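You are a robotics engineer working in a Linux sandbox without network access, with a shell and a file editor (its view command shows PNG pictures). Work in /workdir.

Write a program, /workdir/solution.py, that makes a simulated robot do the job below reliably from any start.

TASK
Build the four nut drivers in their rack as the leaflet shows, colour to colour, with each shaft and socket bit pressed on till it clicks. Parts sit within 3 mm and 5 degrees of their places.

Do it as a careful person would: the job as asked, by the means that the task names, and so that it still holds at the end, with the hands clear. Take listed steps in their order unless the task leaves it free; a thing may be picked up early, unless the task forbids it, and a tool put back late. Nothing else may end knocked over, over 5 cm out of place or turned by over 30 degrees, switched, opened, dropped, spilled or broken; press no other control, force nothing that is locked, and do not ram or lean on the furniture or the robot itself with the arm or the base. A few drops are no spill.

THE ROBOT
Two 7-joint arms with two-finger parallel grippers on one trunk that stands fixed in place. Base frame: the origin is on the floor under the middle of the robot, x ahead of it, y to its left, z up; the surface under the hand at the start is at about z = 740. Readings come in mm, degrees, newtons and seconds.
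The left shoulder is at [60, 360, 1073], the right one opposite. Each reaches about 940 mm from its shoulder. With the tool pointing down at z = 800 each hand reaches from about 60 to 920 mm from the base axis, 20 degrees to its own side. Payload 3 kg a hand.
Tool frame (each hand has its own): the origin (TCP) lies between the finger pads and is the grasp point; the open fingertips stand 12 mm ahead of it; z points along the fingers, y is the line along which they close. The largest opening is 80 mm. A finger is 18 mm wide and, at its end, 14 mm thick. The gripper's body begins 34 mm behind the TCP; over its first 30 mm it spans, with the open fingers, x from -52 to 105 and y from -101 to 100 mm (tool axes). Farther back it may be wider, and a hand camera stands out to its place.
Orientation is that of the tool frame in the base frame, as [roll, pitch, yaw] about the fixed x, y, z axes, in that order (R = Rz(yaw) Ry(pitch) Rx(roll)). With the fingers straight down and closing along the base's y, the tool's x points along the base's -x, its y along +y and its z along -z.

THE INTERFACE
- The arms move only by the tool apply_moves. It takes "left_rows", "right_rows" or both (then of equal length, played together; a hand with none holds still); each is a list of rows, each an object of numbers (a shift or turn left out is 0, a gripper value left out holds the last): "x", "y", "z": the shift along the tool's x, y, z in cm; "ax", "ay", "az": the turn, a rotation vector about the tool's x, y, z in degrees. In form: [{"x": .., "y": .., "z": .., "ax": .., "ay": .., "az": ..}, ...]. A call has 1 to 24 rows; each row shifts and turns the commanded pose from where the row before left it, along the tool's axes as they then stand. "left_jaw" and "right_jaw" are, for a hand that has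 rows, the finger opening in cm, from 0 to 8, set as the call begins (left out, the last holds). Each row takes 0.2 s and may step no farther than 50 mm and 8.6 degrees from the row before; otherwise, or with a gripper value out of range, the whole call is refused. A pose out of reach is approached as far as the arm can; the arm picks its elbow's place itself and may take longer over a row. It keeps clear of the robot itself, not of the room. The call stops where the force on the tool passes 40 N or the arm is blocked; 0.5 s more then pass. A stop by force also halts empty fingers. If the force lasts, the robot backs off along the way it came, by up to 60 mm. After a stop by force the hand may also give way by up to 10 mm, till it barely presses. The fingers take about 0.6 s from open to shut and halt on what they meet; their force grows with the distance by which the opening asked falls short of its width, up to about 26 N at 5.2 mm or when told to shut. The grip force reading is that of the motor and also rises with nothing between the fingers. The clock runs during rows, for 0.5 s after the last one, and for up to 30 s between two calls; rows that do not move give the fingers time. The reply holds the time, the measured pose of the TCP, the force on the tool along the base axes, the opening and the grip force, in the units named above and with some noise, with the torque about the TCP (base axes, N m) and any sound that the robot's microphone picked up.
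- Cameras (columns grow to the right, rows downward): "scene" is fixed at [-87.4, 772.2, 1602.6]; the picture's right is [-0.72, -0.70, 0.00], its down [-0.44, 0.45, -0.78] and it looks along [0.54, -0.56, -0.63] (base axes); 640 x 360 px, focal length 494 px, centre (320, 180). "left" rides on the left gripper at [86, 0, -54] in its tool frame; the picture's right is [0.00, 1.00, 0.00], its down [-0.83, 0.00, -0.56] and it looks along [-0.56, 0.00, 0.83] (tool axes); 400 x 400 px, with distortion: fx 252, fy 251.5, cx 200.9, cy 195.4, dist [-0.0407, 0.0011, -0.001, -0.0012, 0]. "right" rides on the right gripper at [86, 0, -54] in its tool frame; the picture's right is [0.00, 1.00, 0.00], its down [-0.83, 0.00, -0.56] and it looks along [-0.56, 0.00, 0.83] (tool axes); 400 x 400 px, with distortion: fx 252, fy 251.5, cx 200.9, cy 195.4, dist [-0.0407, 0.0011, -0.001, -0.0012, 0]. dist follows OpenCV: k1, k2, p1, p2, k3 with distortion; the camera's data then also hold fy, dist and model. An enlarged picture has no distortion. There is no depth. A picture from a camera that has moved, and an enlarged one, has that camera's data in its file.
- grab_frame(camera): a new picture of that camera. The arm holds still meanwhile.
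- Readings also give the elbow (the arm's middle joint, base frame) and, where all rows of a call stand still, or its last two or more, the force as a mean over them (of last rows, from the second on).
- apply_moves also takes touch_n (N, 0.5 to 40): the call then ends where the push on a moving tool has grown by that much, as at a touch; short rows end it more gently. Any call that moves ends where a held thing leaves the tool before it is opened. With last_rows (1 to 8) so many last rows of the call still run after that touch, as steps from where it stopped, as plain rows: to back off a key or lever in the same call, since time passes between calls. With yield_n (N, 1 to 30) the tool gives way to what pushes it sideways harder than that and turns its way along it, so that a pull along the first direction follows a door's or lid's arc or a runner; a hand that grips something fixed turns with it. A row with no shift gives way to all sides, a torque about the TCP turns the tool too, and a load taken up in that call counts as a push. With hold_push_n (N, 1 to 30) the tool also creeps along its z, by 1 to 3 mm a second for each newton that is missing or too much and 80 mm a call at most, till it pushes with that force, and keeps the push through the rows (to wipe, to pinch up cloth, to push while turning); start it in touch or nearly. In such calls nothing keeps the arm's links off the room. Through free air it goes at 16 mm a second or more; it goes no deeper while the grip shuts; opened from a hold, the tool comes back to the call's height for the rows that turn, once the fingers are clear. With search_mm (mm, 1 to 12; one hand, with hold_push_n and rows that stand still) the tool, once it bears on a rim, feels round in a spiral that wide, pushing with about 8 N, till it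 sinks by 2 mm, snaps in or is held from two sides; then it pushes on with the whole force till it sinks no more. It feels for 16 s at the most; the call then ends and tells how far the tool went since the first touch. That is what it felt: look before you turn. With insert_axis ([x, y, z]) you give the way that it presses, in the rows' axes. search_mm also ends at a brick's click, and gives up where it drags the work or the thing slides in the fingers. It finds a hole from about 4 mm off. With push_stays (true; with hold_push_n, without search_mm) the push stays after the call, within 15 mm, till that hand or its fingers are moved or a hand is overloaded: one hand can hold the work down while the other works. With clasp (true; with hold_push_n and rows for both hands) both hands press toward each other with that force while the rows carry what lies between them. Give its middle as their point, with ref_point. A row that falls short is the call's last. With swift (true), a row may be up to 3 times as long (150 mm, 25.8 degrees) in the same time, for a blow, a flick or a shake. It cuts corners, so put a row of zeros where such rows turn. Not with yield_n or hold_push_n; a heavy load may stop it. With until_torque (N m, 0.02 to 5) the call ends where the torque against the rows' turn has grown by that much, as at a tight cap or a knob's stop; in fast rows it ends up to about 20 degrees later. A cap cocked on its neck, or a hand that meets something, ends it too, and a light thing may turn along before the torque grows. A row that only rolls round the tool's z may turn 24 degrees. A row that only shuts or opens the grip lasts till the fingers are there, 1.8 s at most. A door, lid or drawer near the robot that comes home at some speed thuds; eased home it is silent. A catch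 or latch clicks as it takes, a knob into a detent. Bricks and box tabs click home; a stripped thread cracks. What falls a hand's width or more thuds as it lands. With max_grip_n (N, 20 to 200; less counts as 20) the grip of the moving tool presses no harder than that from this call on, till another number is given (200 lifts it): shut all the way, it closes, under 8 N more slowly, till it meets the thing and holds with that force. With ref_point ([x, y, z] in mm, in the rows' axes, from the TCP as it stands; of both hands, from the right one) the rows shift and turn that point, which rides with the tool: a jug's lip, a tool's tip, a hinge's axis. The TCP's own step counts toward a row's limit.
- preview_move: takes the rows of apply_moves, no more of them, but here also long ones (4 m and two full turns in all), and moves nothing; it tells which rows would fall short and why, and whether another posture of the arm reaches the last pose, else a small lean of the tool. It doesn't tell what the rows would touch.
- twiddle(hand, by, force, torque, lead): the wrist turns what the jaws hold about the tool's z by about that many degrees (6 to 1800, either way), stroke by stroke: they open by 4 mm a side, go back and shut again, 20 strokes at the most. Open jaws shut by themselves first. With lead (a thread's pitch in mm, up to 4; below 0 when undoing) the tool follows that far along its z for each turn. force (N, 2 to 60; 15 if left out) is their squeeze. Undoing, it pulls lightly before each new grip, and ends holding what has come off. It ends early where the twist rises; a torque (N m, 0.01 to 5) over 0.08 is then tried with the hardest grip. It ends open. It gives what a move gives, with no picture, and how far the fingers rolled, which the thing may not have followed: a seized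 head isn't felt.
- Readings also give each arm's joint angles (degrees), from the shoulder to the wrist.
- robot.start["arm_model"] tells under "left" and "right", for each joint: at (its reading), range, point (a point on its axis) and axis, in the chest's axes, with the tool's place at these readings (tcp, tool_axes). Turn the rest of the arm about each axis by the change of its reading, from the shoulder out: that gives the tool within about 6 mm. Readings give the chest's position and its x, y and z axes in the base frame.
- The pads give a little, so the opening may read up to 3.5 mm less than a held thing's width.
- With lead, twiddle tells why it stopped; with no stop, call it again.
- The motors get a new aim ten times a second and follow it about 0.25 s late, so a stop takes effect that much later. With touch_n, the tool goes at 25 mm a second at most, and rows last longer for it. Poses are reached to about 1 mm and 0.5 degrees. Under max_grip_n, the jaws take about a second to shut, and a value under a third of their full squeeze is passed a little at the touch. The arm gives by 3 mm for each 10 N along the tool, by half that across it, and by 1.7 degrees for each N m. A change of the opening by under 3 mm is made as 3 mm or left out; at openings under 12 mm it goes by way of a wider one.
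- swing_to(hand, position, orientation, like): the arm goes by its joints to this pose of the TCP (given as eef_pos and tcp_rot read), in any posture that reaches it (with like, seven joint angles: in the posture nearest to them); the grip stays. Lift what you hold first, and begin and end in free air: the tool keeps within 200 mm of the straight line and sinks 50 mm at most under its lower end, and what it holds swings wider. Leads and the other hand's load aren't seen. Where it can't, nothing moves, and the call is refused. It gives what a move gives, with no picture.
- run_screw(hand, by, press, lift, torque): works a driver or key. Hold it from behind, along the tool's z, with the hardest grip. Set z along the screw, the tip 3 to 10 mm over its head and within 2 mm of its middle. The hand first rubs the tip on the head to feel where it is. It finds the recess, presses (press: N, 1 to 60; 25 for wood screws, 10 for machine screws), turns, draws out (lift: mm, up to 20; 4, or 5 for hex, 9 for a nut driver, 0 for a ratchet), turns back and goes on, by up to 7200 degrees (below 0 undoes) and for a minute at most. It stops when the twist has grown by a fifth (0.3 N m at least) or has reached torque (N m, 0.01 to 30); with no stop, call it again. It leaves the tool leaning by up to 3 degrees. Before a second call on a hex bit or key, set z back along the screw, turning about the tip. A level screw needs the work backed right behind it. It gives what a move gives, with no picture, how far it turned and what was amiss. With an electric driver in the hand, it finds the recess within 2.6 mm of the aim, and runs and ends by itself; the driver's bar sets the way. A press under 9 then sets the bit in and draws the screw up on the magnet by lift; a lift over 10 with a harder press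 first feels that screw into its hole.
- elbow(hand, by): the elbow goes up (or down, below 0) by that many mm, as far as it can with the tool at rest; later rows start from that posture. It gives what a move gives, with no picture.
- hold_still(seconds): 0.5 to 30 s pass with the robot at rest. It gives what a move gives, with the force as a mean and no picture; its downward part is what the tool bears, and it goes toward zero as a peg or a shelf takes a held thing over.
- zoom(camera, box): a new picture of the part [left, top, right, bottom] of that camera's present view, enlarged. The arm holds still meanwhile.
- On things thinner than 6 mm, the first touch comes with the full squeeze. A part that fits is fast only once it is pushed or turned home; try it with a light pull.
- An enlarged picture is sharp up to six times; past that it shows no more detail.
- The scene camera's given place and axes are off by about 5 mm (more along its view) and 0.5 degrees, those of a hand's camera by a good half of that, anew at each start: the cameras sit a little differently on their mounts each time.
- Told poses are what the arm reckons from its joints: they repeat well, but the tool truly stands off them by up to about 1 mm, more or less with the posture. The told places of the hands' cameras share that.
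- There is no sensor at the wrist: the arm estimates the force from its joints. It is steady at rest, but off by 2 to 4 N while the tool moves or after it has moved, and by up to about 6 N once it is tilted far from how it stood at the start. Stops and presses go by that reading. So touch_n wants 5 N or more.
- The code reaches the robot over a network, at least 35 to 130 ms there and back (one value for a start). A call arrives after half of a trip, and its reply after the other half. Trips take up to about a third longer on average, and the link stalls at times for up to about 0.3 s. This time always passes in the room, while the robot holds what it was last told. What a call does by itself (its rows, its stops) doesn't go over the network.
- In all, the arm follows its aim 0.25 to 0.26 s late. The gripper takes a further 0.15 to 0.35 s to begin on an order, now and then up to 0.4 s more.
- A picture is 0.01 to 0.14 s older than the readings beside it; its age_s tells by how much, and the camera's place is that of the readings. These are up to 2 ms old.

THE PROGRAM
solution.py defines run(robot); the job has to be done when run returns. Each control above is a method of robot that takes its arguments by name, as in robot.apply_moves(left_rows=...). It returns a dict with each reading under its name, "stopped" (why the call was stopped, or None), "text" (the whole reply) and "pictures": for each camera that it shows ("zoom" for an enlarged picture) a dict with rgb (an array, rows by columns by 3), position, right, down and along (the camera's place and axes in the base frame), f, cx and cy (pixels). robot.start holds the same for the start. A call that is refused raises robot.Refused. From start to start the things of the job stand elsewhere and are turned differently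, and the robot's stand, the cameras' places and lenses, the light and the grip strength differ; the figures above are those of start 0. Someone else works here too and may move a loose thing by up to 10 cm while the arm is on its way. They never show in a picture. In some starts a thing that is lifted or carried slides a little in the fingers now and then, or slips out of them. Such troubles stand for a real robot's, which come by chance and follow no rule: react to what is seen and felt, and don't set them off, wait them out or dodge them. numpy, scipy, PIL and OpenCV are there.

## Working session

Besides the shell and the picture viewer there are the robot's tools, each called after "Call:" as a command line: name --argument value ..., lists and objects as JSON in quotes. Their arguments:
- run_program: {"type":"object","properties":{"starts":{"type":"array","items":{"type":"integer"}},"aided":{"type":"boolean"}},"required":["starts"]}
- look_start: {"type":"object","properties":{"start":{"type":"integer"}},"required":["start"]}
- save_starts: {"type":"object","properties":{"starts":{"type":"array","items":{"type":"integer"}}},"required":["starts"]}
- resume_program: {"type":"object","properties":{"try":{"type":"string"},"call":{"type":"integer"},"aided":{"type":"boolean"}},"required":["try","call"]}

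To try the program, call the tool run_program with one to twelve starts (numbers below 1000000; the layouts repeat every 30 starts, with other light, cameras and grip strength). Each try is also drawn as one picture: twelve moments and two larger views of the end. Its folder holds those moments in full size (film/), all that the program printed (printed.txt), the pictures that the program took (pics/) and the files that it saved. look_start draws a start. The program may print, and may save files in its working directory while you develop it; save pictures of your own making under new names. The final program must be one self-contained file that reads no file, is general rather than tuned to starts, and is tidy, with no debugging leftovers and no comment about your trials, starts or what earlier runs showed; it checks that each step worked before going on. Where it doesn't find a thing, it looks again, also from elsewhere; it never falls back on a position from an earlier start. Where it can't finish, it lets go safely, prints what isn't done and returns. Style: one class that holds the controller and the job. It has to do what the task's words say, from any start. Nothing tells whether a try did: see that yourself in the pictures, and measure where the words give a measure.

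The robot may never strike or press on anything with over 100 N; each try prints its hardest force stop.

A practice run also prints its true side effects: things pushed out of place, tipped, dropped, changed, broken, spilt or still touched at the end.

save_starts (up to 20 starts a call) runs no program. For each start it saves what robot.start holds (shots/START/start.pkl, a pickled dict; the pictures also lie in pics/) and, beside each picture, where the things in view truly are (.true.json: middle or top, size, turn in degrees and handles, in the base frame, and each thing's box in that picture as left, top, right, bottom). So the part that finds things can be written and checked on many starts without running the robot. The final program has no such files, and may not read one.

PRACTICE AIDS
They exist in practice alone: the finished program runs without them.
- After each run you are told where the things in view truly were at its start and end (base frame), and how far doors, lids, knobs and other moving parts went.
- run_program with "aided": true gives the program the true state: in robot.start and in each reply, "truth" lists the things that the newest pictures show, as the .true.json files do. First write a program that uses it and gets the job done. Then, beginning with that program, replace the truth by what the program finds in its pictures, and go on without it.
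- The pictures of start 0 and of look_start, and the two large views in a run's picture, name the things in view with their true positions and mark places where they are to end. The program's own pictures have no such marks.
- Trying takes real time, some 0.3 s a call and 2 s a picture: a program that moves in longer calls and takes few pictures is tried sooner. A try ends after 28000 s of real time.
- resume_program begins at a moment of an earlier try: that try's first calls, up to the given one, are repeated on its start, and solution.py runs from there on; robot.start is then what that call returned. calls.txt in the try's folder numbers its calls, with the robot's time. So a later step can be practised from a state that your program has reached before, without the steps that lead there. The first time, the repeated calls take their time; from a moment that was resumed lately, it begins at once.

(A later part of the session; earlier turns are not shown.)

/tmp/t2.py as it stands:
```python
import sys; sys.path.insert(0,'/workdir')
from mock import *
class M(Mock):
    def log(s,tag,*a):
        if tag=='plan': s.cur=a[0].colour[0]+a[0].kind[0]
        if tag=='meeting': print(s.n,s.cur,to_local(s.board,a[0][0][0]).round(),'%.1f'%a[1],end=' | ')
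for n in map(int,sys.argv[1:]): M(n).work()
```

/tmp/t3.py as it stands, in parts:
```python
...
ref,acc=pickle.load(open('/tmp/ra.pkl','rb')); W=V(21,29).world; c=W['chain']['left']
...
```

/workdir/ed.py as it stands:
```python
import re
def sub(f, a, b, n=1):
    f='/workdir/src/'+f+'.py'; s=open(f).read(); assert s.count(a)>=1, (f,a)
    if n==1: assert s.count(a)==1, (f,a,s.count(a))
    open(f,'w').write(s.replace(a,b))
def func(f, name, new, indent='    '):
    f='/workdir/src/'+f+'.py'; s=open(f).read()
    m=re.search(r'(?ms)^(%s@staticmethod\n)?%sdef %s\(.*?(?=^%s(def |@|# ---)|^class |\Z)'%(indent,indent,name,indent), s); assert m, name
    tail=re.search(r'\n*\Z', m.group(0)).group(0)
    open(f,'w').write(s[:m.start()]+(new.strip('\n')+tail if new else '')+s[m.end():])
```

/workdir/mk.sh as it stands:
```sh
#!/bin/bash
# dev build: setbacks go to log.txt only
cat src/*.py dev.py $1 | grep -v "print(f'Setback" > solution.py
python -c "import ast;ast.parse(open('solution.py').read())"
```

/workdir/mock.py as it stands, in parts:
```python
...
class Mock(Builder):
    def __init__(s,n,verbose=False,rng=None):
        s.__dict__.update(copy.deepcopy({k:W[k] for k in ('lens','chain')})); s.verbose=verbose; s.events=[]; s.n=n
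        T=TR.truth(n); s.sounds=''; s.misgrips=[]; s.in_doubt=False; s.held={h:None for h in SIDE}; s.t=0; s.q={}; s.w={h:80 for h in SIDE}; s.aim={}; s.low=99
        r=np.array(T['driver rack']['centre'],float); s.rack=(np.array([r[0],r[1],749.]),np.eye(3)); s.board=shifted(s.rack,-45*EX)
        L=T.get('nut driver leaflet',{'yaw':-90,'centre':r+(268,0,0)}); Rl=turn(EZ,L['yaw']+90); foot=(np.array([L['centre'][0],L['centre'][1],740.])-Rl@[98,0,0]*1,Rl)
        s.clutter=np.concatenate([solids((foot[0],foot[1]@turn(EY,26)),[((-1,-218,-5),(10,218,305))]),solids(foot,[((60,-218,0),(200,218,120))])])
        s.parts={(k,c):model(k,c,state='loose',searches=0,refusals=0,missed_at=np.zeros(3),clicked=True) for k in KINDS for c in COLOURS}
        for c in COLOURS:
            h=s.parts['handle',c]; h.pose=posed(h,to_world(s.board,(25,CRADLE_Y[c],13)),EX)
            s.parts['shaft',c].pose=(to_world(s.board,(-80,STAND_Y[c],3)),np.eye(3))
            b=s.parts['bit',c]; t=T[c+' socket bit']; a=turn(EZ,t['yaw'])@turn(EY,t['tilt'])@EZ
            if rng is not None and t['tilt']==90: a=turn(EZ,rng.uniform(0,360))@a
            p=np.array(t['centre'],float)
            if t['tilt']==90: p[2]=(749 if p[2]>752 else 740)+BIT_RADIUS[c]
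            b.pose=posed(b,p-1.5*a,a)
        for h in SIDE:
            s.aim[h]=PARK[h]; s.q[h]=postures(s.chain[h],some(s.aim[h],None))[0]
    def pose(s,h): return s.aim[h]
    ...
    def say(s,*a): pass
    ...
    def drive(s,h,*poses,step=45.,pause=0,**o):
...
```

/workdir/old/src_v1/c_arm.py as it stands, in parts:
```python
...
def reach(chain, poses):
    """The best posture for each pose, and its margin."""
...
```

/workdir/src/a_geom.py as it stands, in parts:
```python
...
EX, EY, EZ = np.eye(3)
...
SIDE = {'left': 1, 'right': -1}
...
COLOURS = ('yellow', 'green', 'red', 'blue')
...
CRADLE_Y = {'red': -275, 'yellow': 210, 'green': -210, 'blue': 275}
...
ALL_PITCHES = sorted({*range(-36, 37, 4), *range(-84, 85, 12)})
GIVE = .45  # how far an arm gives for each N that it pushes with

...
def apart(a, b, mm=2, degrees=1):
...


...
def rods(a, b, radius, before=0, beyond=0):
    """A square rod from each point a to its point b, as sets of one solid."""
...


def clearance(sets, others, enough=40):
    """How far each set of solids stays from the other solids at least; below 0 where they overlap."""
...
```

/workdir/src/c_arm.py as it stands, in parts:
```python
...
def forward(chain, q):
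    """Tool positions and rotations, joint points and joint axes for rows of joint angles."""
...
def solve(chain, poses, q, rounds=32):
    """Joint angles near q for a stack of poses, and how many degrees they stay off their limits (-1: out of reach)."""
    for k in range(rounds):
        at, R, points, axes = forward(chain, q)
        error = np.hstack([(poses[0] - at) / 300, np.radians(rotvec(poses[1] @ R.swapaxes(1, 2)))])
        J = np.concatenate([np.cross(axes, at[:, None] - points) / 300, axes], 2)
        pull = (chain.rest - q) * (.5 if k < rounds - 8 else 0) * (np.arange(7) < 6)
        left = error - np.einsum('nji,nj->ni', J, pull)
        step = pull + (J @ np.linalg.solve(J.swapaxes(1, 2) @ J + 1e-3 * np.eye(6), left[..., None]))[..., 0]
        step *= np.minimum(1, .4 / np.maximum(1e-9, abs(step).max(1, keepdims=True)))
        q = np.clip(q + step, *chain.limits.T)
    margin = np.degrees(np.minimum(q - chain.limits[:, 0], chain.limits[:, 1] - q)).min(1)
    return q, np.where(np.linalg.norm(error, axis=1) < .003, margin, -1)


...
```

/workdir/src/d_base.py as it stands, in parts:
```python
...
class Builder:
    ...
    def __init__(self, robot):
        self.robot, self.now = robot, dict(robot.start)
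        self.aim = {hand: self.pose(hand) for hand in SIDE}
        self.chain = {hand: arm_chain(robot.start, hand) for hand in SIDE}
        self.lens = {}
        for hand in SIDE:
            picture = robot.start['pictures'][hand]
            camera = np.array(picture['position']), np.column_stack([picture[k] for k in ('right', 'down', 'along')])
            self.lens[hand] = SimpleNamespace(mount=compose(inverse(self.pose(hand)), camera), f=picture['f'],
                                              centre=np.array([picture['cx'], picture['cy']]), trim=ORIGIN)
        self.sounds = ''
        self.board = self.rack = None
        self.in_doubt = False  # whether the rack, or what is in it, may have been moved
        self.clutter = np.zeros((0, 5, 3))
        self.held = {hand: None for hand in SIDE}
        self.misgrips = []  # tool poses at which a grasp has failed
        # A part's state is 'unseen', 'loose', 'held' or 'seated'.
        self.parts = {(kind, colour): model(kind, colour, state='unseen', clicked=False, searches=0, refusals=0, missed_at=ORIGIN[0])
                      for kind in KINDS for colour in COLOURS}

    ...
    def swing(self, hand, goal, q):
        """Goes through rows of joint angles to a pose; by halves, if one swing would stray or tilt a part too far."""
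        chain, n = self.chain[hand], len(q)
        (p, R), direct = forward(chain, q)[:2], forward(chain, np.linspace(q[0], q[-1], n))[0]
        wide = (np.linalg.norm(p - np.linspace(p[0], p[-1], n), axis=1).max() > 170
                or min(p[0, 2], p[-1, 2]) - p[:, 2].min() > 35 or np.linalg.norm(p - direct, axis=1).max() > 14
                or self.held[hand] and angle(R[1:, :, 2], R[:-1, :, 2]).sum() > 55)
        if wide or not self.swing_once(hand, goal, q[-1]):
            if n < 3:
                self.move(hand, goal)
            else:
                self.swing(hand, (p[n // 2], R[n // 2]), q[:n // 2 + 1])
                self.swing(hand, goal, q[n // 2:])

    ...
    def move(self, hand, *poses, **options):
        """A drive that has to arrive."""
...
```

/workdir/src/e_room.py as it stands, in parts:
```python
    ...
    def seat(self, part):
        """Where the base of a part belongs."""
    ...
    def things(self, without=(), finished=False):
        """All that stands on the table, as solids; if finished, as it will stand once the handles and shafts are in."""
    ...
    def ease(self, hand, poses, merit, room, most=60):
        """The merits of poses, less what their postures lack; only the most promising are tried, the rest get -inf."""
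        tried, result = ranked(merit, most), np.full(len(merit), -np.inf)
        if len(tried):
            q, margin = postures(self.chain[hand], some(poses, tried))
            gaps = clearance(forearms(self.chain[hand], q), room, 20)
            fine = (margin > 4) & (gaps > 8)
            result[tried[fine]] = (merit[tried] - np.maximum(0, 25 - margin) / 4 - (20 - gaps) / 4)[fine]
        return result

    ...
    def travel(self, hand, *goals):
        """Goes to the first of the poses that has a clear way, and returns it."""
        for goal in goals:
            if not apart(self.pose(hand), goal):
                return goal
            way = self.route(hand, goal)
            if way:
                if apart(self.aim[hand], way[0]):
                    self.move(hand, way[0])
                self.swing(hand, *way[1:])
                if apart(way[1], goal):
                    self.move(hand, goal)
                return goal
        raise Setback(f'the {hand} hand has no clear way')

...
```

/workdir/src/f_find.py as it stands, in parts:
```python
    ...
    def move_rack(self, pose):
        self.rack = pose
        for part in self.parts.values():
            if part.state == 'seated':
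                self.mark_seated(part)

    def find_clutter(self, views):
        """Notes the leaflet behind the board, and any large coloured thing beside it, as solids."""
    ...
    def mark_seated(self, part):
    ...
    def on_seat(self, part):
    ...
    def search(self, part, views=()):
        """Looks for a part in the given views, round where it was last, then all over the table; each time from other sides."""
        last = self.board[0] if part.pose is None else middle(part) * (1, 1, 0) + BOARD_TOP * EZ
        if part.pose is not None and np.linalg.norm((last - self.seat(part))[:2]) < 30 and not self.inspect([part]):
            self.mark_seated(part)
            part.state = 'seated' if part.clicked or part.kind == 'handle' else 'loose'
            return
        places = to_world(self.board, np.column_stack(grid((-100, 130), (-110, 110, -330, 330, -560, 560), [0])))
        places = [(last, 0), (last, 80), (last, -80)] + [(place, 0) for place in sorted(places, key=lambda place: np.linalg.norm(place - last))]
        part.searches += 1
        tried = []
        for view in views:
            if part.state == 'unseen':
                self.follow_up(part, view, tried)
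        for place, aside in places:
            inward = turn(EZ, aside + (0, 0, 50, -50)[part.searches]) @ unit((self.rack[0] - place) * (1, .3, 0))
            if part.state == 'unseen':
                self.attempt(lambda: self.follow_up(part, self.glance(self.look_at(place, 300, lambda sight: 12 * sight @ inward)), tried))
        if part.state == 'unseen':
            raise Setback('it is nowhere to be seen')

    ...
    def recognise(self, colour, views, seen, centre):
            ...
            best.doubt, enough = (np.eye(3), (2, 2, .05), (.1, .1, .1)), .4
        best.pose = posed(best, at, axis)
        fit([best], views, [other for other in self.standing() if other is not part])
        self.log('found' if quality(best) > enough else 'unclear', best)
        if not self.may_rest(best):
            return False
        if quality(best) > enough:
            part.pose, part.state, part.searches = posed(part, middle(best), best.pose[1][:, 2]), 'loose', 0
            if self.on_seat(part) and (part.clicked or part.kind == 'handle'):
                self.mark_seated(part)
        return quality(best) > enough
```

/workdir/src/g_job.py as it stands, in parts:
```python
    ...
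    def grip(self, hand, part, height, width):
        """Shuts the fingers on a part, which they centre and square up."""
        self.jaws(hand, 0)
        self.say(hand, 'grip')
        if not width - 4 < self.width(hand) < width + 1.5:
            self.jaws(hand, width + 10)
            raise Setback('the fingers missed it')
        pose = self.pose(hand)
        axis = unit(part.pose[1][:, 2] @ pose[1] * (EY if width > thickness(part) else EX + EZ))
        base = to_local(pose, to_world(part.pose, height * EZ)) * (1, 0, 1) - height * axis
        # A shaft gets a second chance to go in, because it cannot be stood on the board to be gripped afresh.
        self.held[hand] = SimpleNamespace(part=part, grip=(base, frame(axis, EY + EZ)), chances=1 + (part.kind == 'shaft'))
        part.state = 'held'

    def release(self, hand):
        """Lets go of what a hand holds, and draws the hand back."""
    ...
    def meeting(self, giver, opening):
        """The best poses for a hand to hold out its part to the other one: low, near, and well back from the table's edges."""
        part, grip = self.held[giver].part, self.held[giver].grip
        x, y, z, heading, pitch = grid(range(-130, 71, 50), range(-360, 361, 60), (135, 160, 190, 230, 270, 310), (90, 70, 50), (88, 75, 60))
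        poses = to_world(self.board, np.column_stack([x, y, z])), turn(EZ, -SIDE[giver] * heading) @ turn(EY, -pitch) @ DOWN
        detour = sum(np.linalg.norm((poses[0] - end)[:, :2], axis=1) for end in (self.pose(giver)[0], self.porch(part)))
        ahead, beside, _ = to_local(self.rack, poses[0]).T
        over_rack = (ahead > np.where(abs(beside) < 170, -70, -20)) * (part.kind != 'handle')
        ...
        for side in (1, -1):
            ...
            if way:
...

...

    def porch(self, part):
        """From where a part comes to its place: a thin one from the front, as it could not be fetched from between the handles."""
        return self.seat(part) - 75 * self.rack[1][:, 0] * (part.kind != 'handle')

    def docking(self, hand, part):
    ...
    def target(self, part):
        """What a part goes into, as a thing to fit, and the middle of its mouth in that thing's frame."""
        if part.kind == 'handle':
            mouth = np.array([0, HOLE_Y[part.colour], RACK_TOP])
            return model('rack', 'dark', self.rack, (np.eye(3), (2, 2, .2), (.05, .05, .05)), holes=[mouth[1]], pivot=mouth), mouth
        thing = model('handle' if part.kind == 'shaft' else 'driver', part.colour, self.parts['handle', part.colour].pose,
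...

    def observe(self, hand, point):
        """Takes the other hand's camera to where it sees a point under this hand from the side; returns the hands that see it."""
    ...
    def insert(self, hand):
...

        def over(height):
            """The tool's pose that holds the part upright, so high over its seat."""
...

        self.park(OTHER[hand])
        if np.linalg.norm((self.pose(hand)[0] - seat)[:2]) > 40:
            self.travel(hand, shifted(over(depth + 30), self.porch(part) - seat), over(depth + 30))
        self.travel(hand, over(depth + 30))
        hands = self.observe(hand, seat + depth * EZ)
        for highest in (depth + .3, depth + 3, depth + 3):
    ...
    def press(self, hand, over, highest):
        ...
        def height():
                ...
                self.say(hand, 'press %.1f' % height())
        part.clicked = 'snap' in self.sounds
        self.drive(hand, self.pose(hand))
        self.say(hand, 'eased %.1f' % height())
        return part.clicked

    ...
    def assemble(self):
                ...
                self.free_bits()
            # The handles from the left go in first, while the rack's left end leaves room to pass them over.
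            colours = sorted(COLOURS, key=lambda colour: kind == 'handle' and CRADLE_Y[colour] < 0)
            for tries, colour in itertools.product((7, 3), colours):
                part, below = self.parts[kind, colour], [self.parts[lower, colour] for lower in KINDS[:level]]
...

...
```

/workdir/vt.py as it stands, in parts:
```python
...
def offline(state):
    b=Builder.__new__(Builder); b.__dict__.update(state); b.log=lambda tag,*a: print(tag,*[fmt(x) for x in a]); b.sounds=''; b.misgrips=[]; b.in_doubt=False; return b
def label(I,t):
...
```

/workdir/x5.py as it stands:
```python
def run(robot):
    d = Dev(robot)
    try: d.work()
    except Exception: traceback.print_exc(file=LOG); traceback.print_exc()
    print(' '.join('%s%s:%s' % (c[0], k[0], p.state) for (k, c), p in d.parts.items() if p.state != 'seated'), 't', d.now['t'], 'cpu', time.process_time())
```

```bash
cd /workdir && cat > /tmp/e.py <<'EOF'
from ed import *
sub('g_job', """            # The handles from the left go in first, while the rack's left end leaves room to pass them over.
            colours = sorted(COLOURS, key=lambda colour: kind == 'handle' and CRADLE_Y[colour] < 0)
""", """            # The handles are taken from left to right, which lets each be carried low; other parts go in from the middle out.
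            colours = sorted(COLOURS, key=lambda colour: -CRADLE_Y[colour] * (kind == 'handle'))
""")
func('g_job', 'porch', '''    def porch(self, part):
        """The point before a part's place by way of which it comes, so as not to be carried along over the rack."""
        return self.seat(part) - 75 * self.rack[1][:, 0]
''')
sub('g_job', "for end in (self.pose(giver)[0], self.porch(part)))", "for end in (self.pose(giver)[0], goal))")
sub('g_job', "        detour = sum(", "        goal = self.seat(part) if part.kind == 'handle' else self.porch(part)\n        detour = sum(")
sub('g_job', """        if np.linalg.norm((self.pose(hand)[0] - seat)[:2]) > 40:
""", """        way, mouth = (self.pose(hand)[0] - seat) * (1, 1, 0), seat + depth * EZ
        straight = part.kind == 'handle' and clearance(rods(mouth + 40 * EZ, mouth + 41 * EZ + way, 25)[None], self.things())[0] > 0
        if np.linalg.norm(way) > 40 and not straight:
""")
sub('g_job', "hands = self.observe(hand, seat + depth * EZ)", "hands = self.observe(hand, mouth)")
# trunk
sub('c_arm', """    margin = np.degrees(np.minimum(q - chain.limits[:, 0], chain.limits[:, 1] - q)).min(1)
""", """    margin = np.degrees(np.minimum(q - chain.limits[:, 0], chain.limits[:, 1] - q)).min(1)
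    margin = np.minimum(margin, (np.linalg.norm(points[:, 3:5, :2], axis=2).min(1) - TRUNK) / 3)
""")
sub('c_arm', """and how many degrees they stay off their limits (-1: out of reach).""", """and their margin: the degrees left to a joint's limit,
    or a third of the mm left to the trunk. It is below 0 for a pose out of reach.""")
sub('a_geom', "GIVE = .45 ", "TRUNK = 205  # how far elbow and wrist have to stay from the trunk's axis\nGIVE = .45 ")
# remember goals that an arm did not get to
sub('e_room', """            if way:
                if apart(self.aim[hand], way[0]):""", """            if way:
                self.balks[hand].append(goal[0])
                if apart(self.aim[hand], way[0]):""")
sub('e_room', """                    self.move(hand, goal)
                return goal
""", """                    self.move(hand, goal)
                self.balks[hand].pop()
                return goal
""")
sub('e_room', """            result[tried[fine]] = (merit[tried] - np.maximum(0, 25 - margin) / 4 - (20 - gaps) / 4)[fine]""",
"""            balks = sum(np.linalg.norm(poses[0][tried] - point, axis=1) < 80 for point in self.balks[hand])
            result[tried[fine]] = (merit[tried] - np.maximum(0, 25 - margin) / 4 - (20 - gaps) / 4 - 2 * balks)[fine]""")
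sub('d_base', """        self.misgrips = []""", """        self.balks = {hand: [] for hand in SIDE}  # places that a hand has set out for in vain
        self.misgrips = []""")
# a handle that has fallen into its hole is set down afresh
sub('f_find', "part.state = 'seated' if part.clicked or part.kind == 'handle' else 'loose'", "part.state = 'seated' if part.home else 'loose'")
sub('f_find', "if self.on_seat(part) and (part.clicked or part.kind == 'handle'):", "if self.on_seat(part) and part.home:")
sub('g_job', """        if part.kind == 'handle':
            return height() < 3
""", """        if part.kind == 'handle':
            return height() < 3
""")
sub('g_job', """        part.clicked = 'snap' in self.sounds
        self.drive(hand, self.pose(hand))
        self.say(hand, 'eased %.1f' % height())
        return part.clicked""", """        self.drive(hand, self.pose(hand))
        self.say(hand, 'eased %.1f' % height())
        return 'snap' in self.sounds""")
sub('g_job', """        self.mark_seated(part)
        self.release(hand)
""", """        part.home = True
        self.mark_seated(part)
        self.release(hand)
""")
sub('g_job', """        part.state = 'held'""", """        part.state, part.home = 'held', False""")
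sub('d_base', "clicked=False", "home=False")
sub('d_base', "# A part's state is 'unseen', 'loose', 'held' or 'seated'.", "# A part's state is 'unseen', 'loose', 'held' or 'seated'; home tells that it was pressed home when last let go.")
EOF
PYTHONPATH=. python /tmp/e.py; sed -i 's/b.misgrips=\[\];/b.misgrips=[]; b.balks={h:[] for h in SIDE};/' vt.py; sed -i 's/s.misgrips=\[\];/s.misgrips=[]; s.balks={h:[] for h in SIDE};/; s/clicked=True/home=False/' mock.py; export OMP_NUM_THREADS=1
cat >> /tmp/t3.py <<'EOF'
P=forward(c,np.radians(ref))[2]; d=np.linalg.norm(P[:,3:5,:2],axis=2); print(np.sort(d.min(1)).round()[::3])
P=forward(c,np.radians(acc[:,1:]))[2]; d=np.linalg.norm(P[:,3:5,:2],axis=2); print(np.percentile(d.min(1),[.1,.3,1,3,10]))
EOF
python /tmp/t3.py | tail -3; python /tmp/t2.py 0 1 3 11 > /tmp/a.txt & python /tmp/t2.py 4 7 20 16 > /tmp/b.txt; wait; cat /tmp/a.txt /tmp/b.txt
```

```text
[  82.  -24.   32.  159.   26.   43. -156.] [   8.  418. 1390.]
[ 63.  64.  66.  68.  74.  74.  76.  81. 109. 122. 146. 155. 161. 165. 169. 183. 193. 199. 208. 212. 214. 215. 218. 221. 232. 248. 356. 375.]
[167.37 203.31 245.11 280.85 319.77]
0 bh [ 20. 120. 160.] -7.1 | 0 yh [ 70. 120. 160.] -4.4 | 0 gh [  20. -180.  160.] -5.3 | 0 rh [  20. -240.  135.] -6.2 | 0 yb [  20. -300.  135.] -6.3 | 0 gb [  20. -180.  160.] -6.0 | 0 rb [  20. -180.  160.] -6.8 | 0 bb [-30. -60. 270.] -9.5 | All four nut drivers are built in their rack.
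1 bh [ 20. 120. 160.] -7.1 | 1 yh [ 70. 120. 160.] -4.4 | 1 gh [  20. -180.  160.] -5.3 | 1 rh [  20. -240.  135.] -6.2 | 1 yb [ -30. -120.  160.] -6.3 | 1 gb [  20. -180.  160.] -5.5 | 1 rb [  20. -180.  160.] -6.7 | 1 bb [  20. -180.  160.] -4.2 | All four nut drivers are built in their rack.
3 bh [ 20. 120. 160.] -7.1 | 3 yh [ 70. 120. 135.] -5.2 | 3 gh [  20. -180.  160.] -5.3 | 3 rh [  20. -240.  135.] -6.2 | 3 yb [  20. -180.  160.] -6.3 | 3 gb [ -30. -120.  160.] -6.7 | 3 rb [-80. 120. 160.] -9.7 | 3 bb [ -30. -120.  160.] -5.4 | All four nut drivers are built in their rack.
11 bh [ 20. 120. 160.] -7.1 | 11 yh [ 70. 120. 160.] -4.4 | 11 gh [  20. -180.  160.] -5.3 | 11 rh [  70. -240.  135.] -6.2 | 11 yb [-30. 120. 310.] -11.7 | 11 gb [-30. 120. 190.] -8.3 | 11 rb [ -30. -120.  160.] -7.2 | 11 bb [-30. 120. 190.] -11.3 | All four nut drivers are built in their rack.
4 bh [ 20. 120. 160.] -7.1 | 4 yh [ 70. 120. 160.] -4.4 | 4 gh [  20. -180.  160.] -5.3 | 4 rh [  70. -300.  135.] -6.1 | 4 yb [  20. -300.  160.] -9.6 | 4 gb [  20. -180.  160.] -5.7 | 4 rb [-30. 120. 190.] -7.9 | 4 bb [-30. -60. 310.] -10.8 | All four nut drivers are built in their rack.
7 bh [ 20. 120. 160.] -7.1 | 7 yh [ 70. 120. 160.] -4.4 | 7 gh [  20. -180.  160.] -5.3 | 7 rh [  20. -180.  160.] -6.3 | 7 yb [-80.   0. 160.] -9.8 | 7 gb [  20. -180.  160.] -6.2 | 7 rb [-30. 120. 190.] -9.8 | 7 bb [-30. -60. 230.] -8.7 | All four nut drivers are built in their rack.
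20 bh [ 20. 120. 160.] -7.1 | 20 yh [ 70. 120. 160.] -4.4 | 20 gh [  20. -180.  160.] -5.3 | 20 rh [  20. -180.  135.] -6.6 | 20 yb [-30. 120. 190.] -7.5 | 20 gb [-80. 120. 135.] -9.8 | 20 rb [ -30. -120.  160.] -6.2 | 20 bb [-30.  60. 230.] -11.3 | All four nut drivers are built in their rack.
16 bh [ 20. 120. 160.] -7.1 | 16 yh [ 70. 120. 135.] -5.2 | 16 gh [  20. -180.  160.] -5.3 | 16 rh [  20. -300.  135.] -6.0 | 16 yb [  20. -180.  160.] -5.7 | 16 gb [-30.  60. 190.] -7.9 | 16 rb [-30. 120. 230.] -9.2 | 16 bb [  20. -300.  135.] -5.1 | All four nut drivers are built in their rack.
```

```bash
cd /workdir && ./mk.sh x5.py; cp -r src old/src_031
```

```text
(no output)
```

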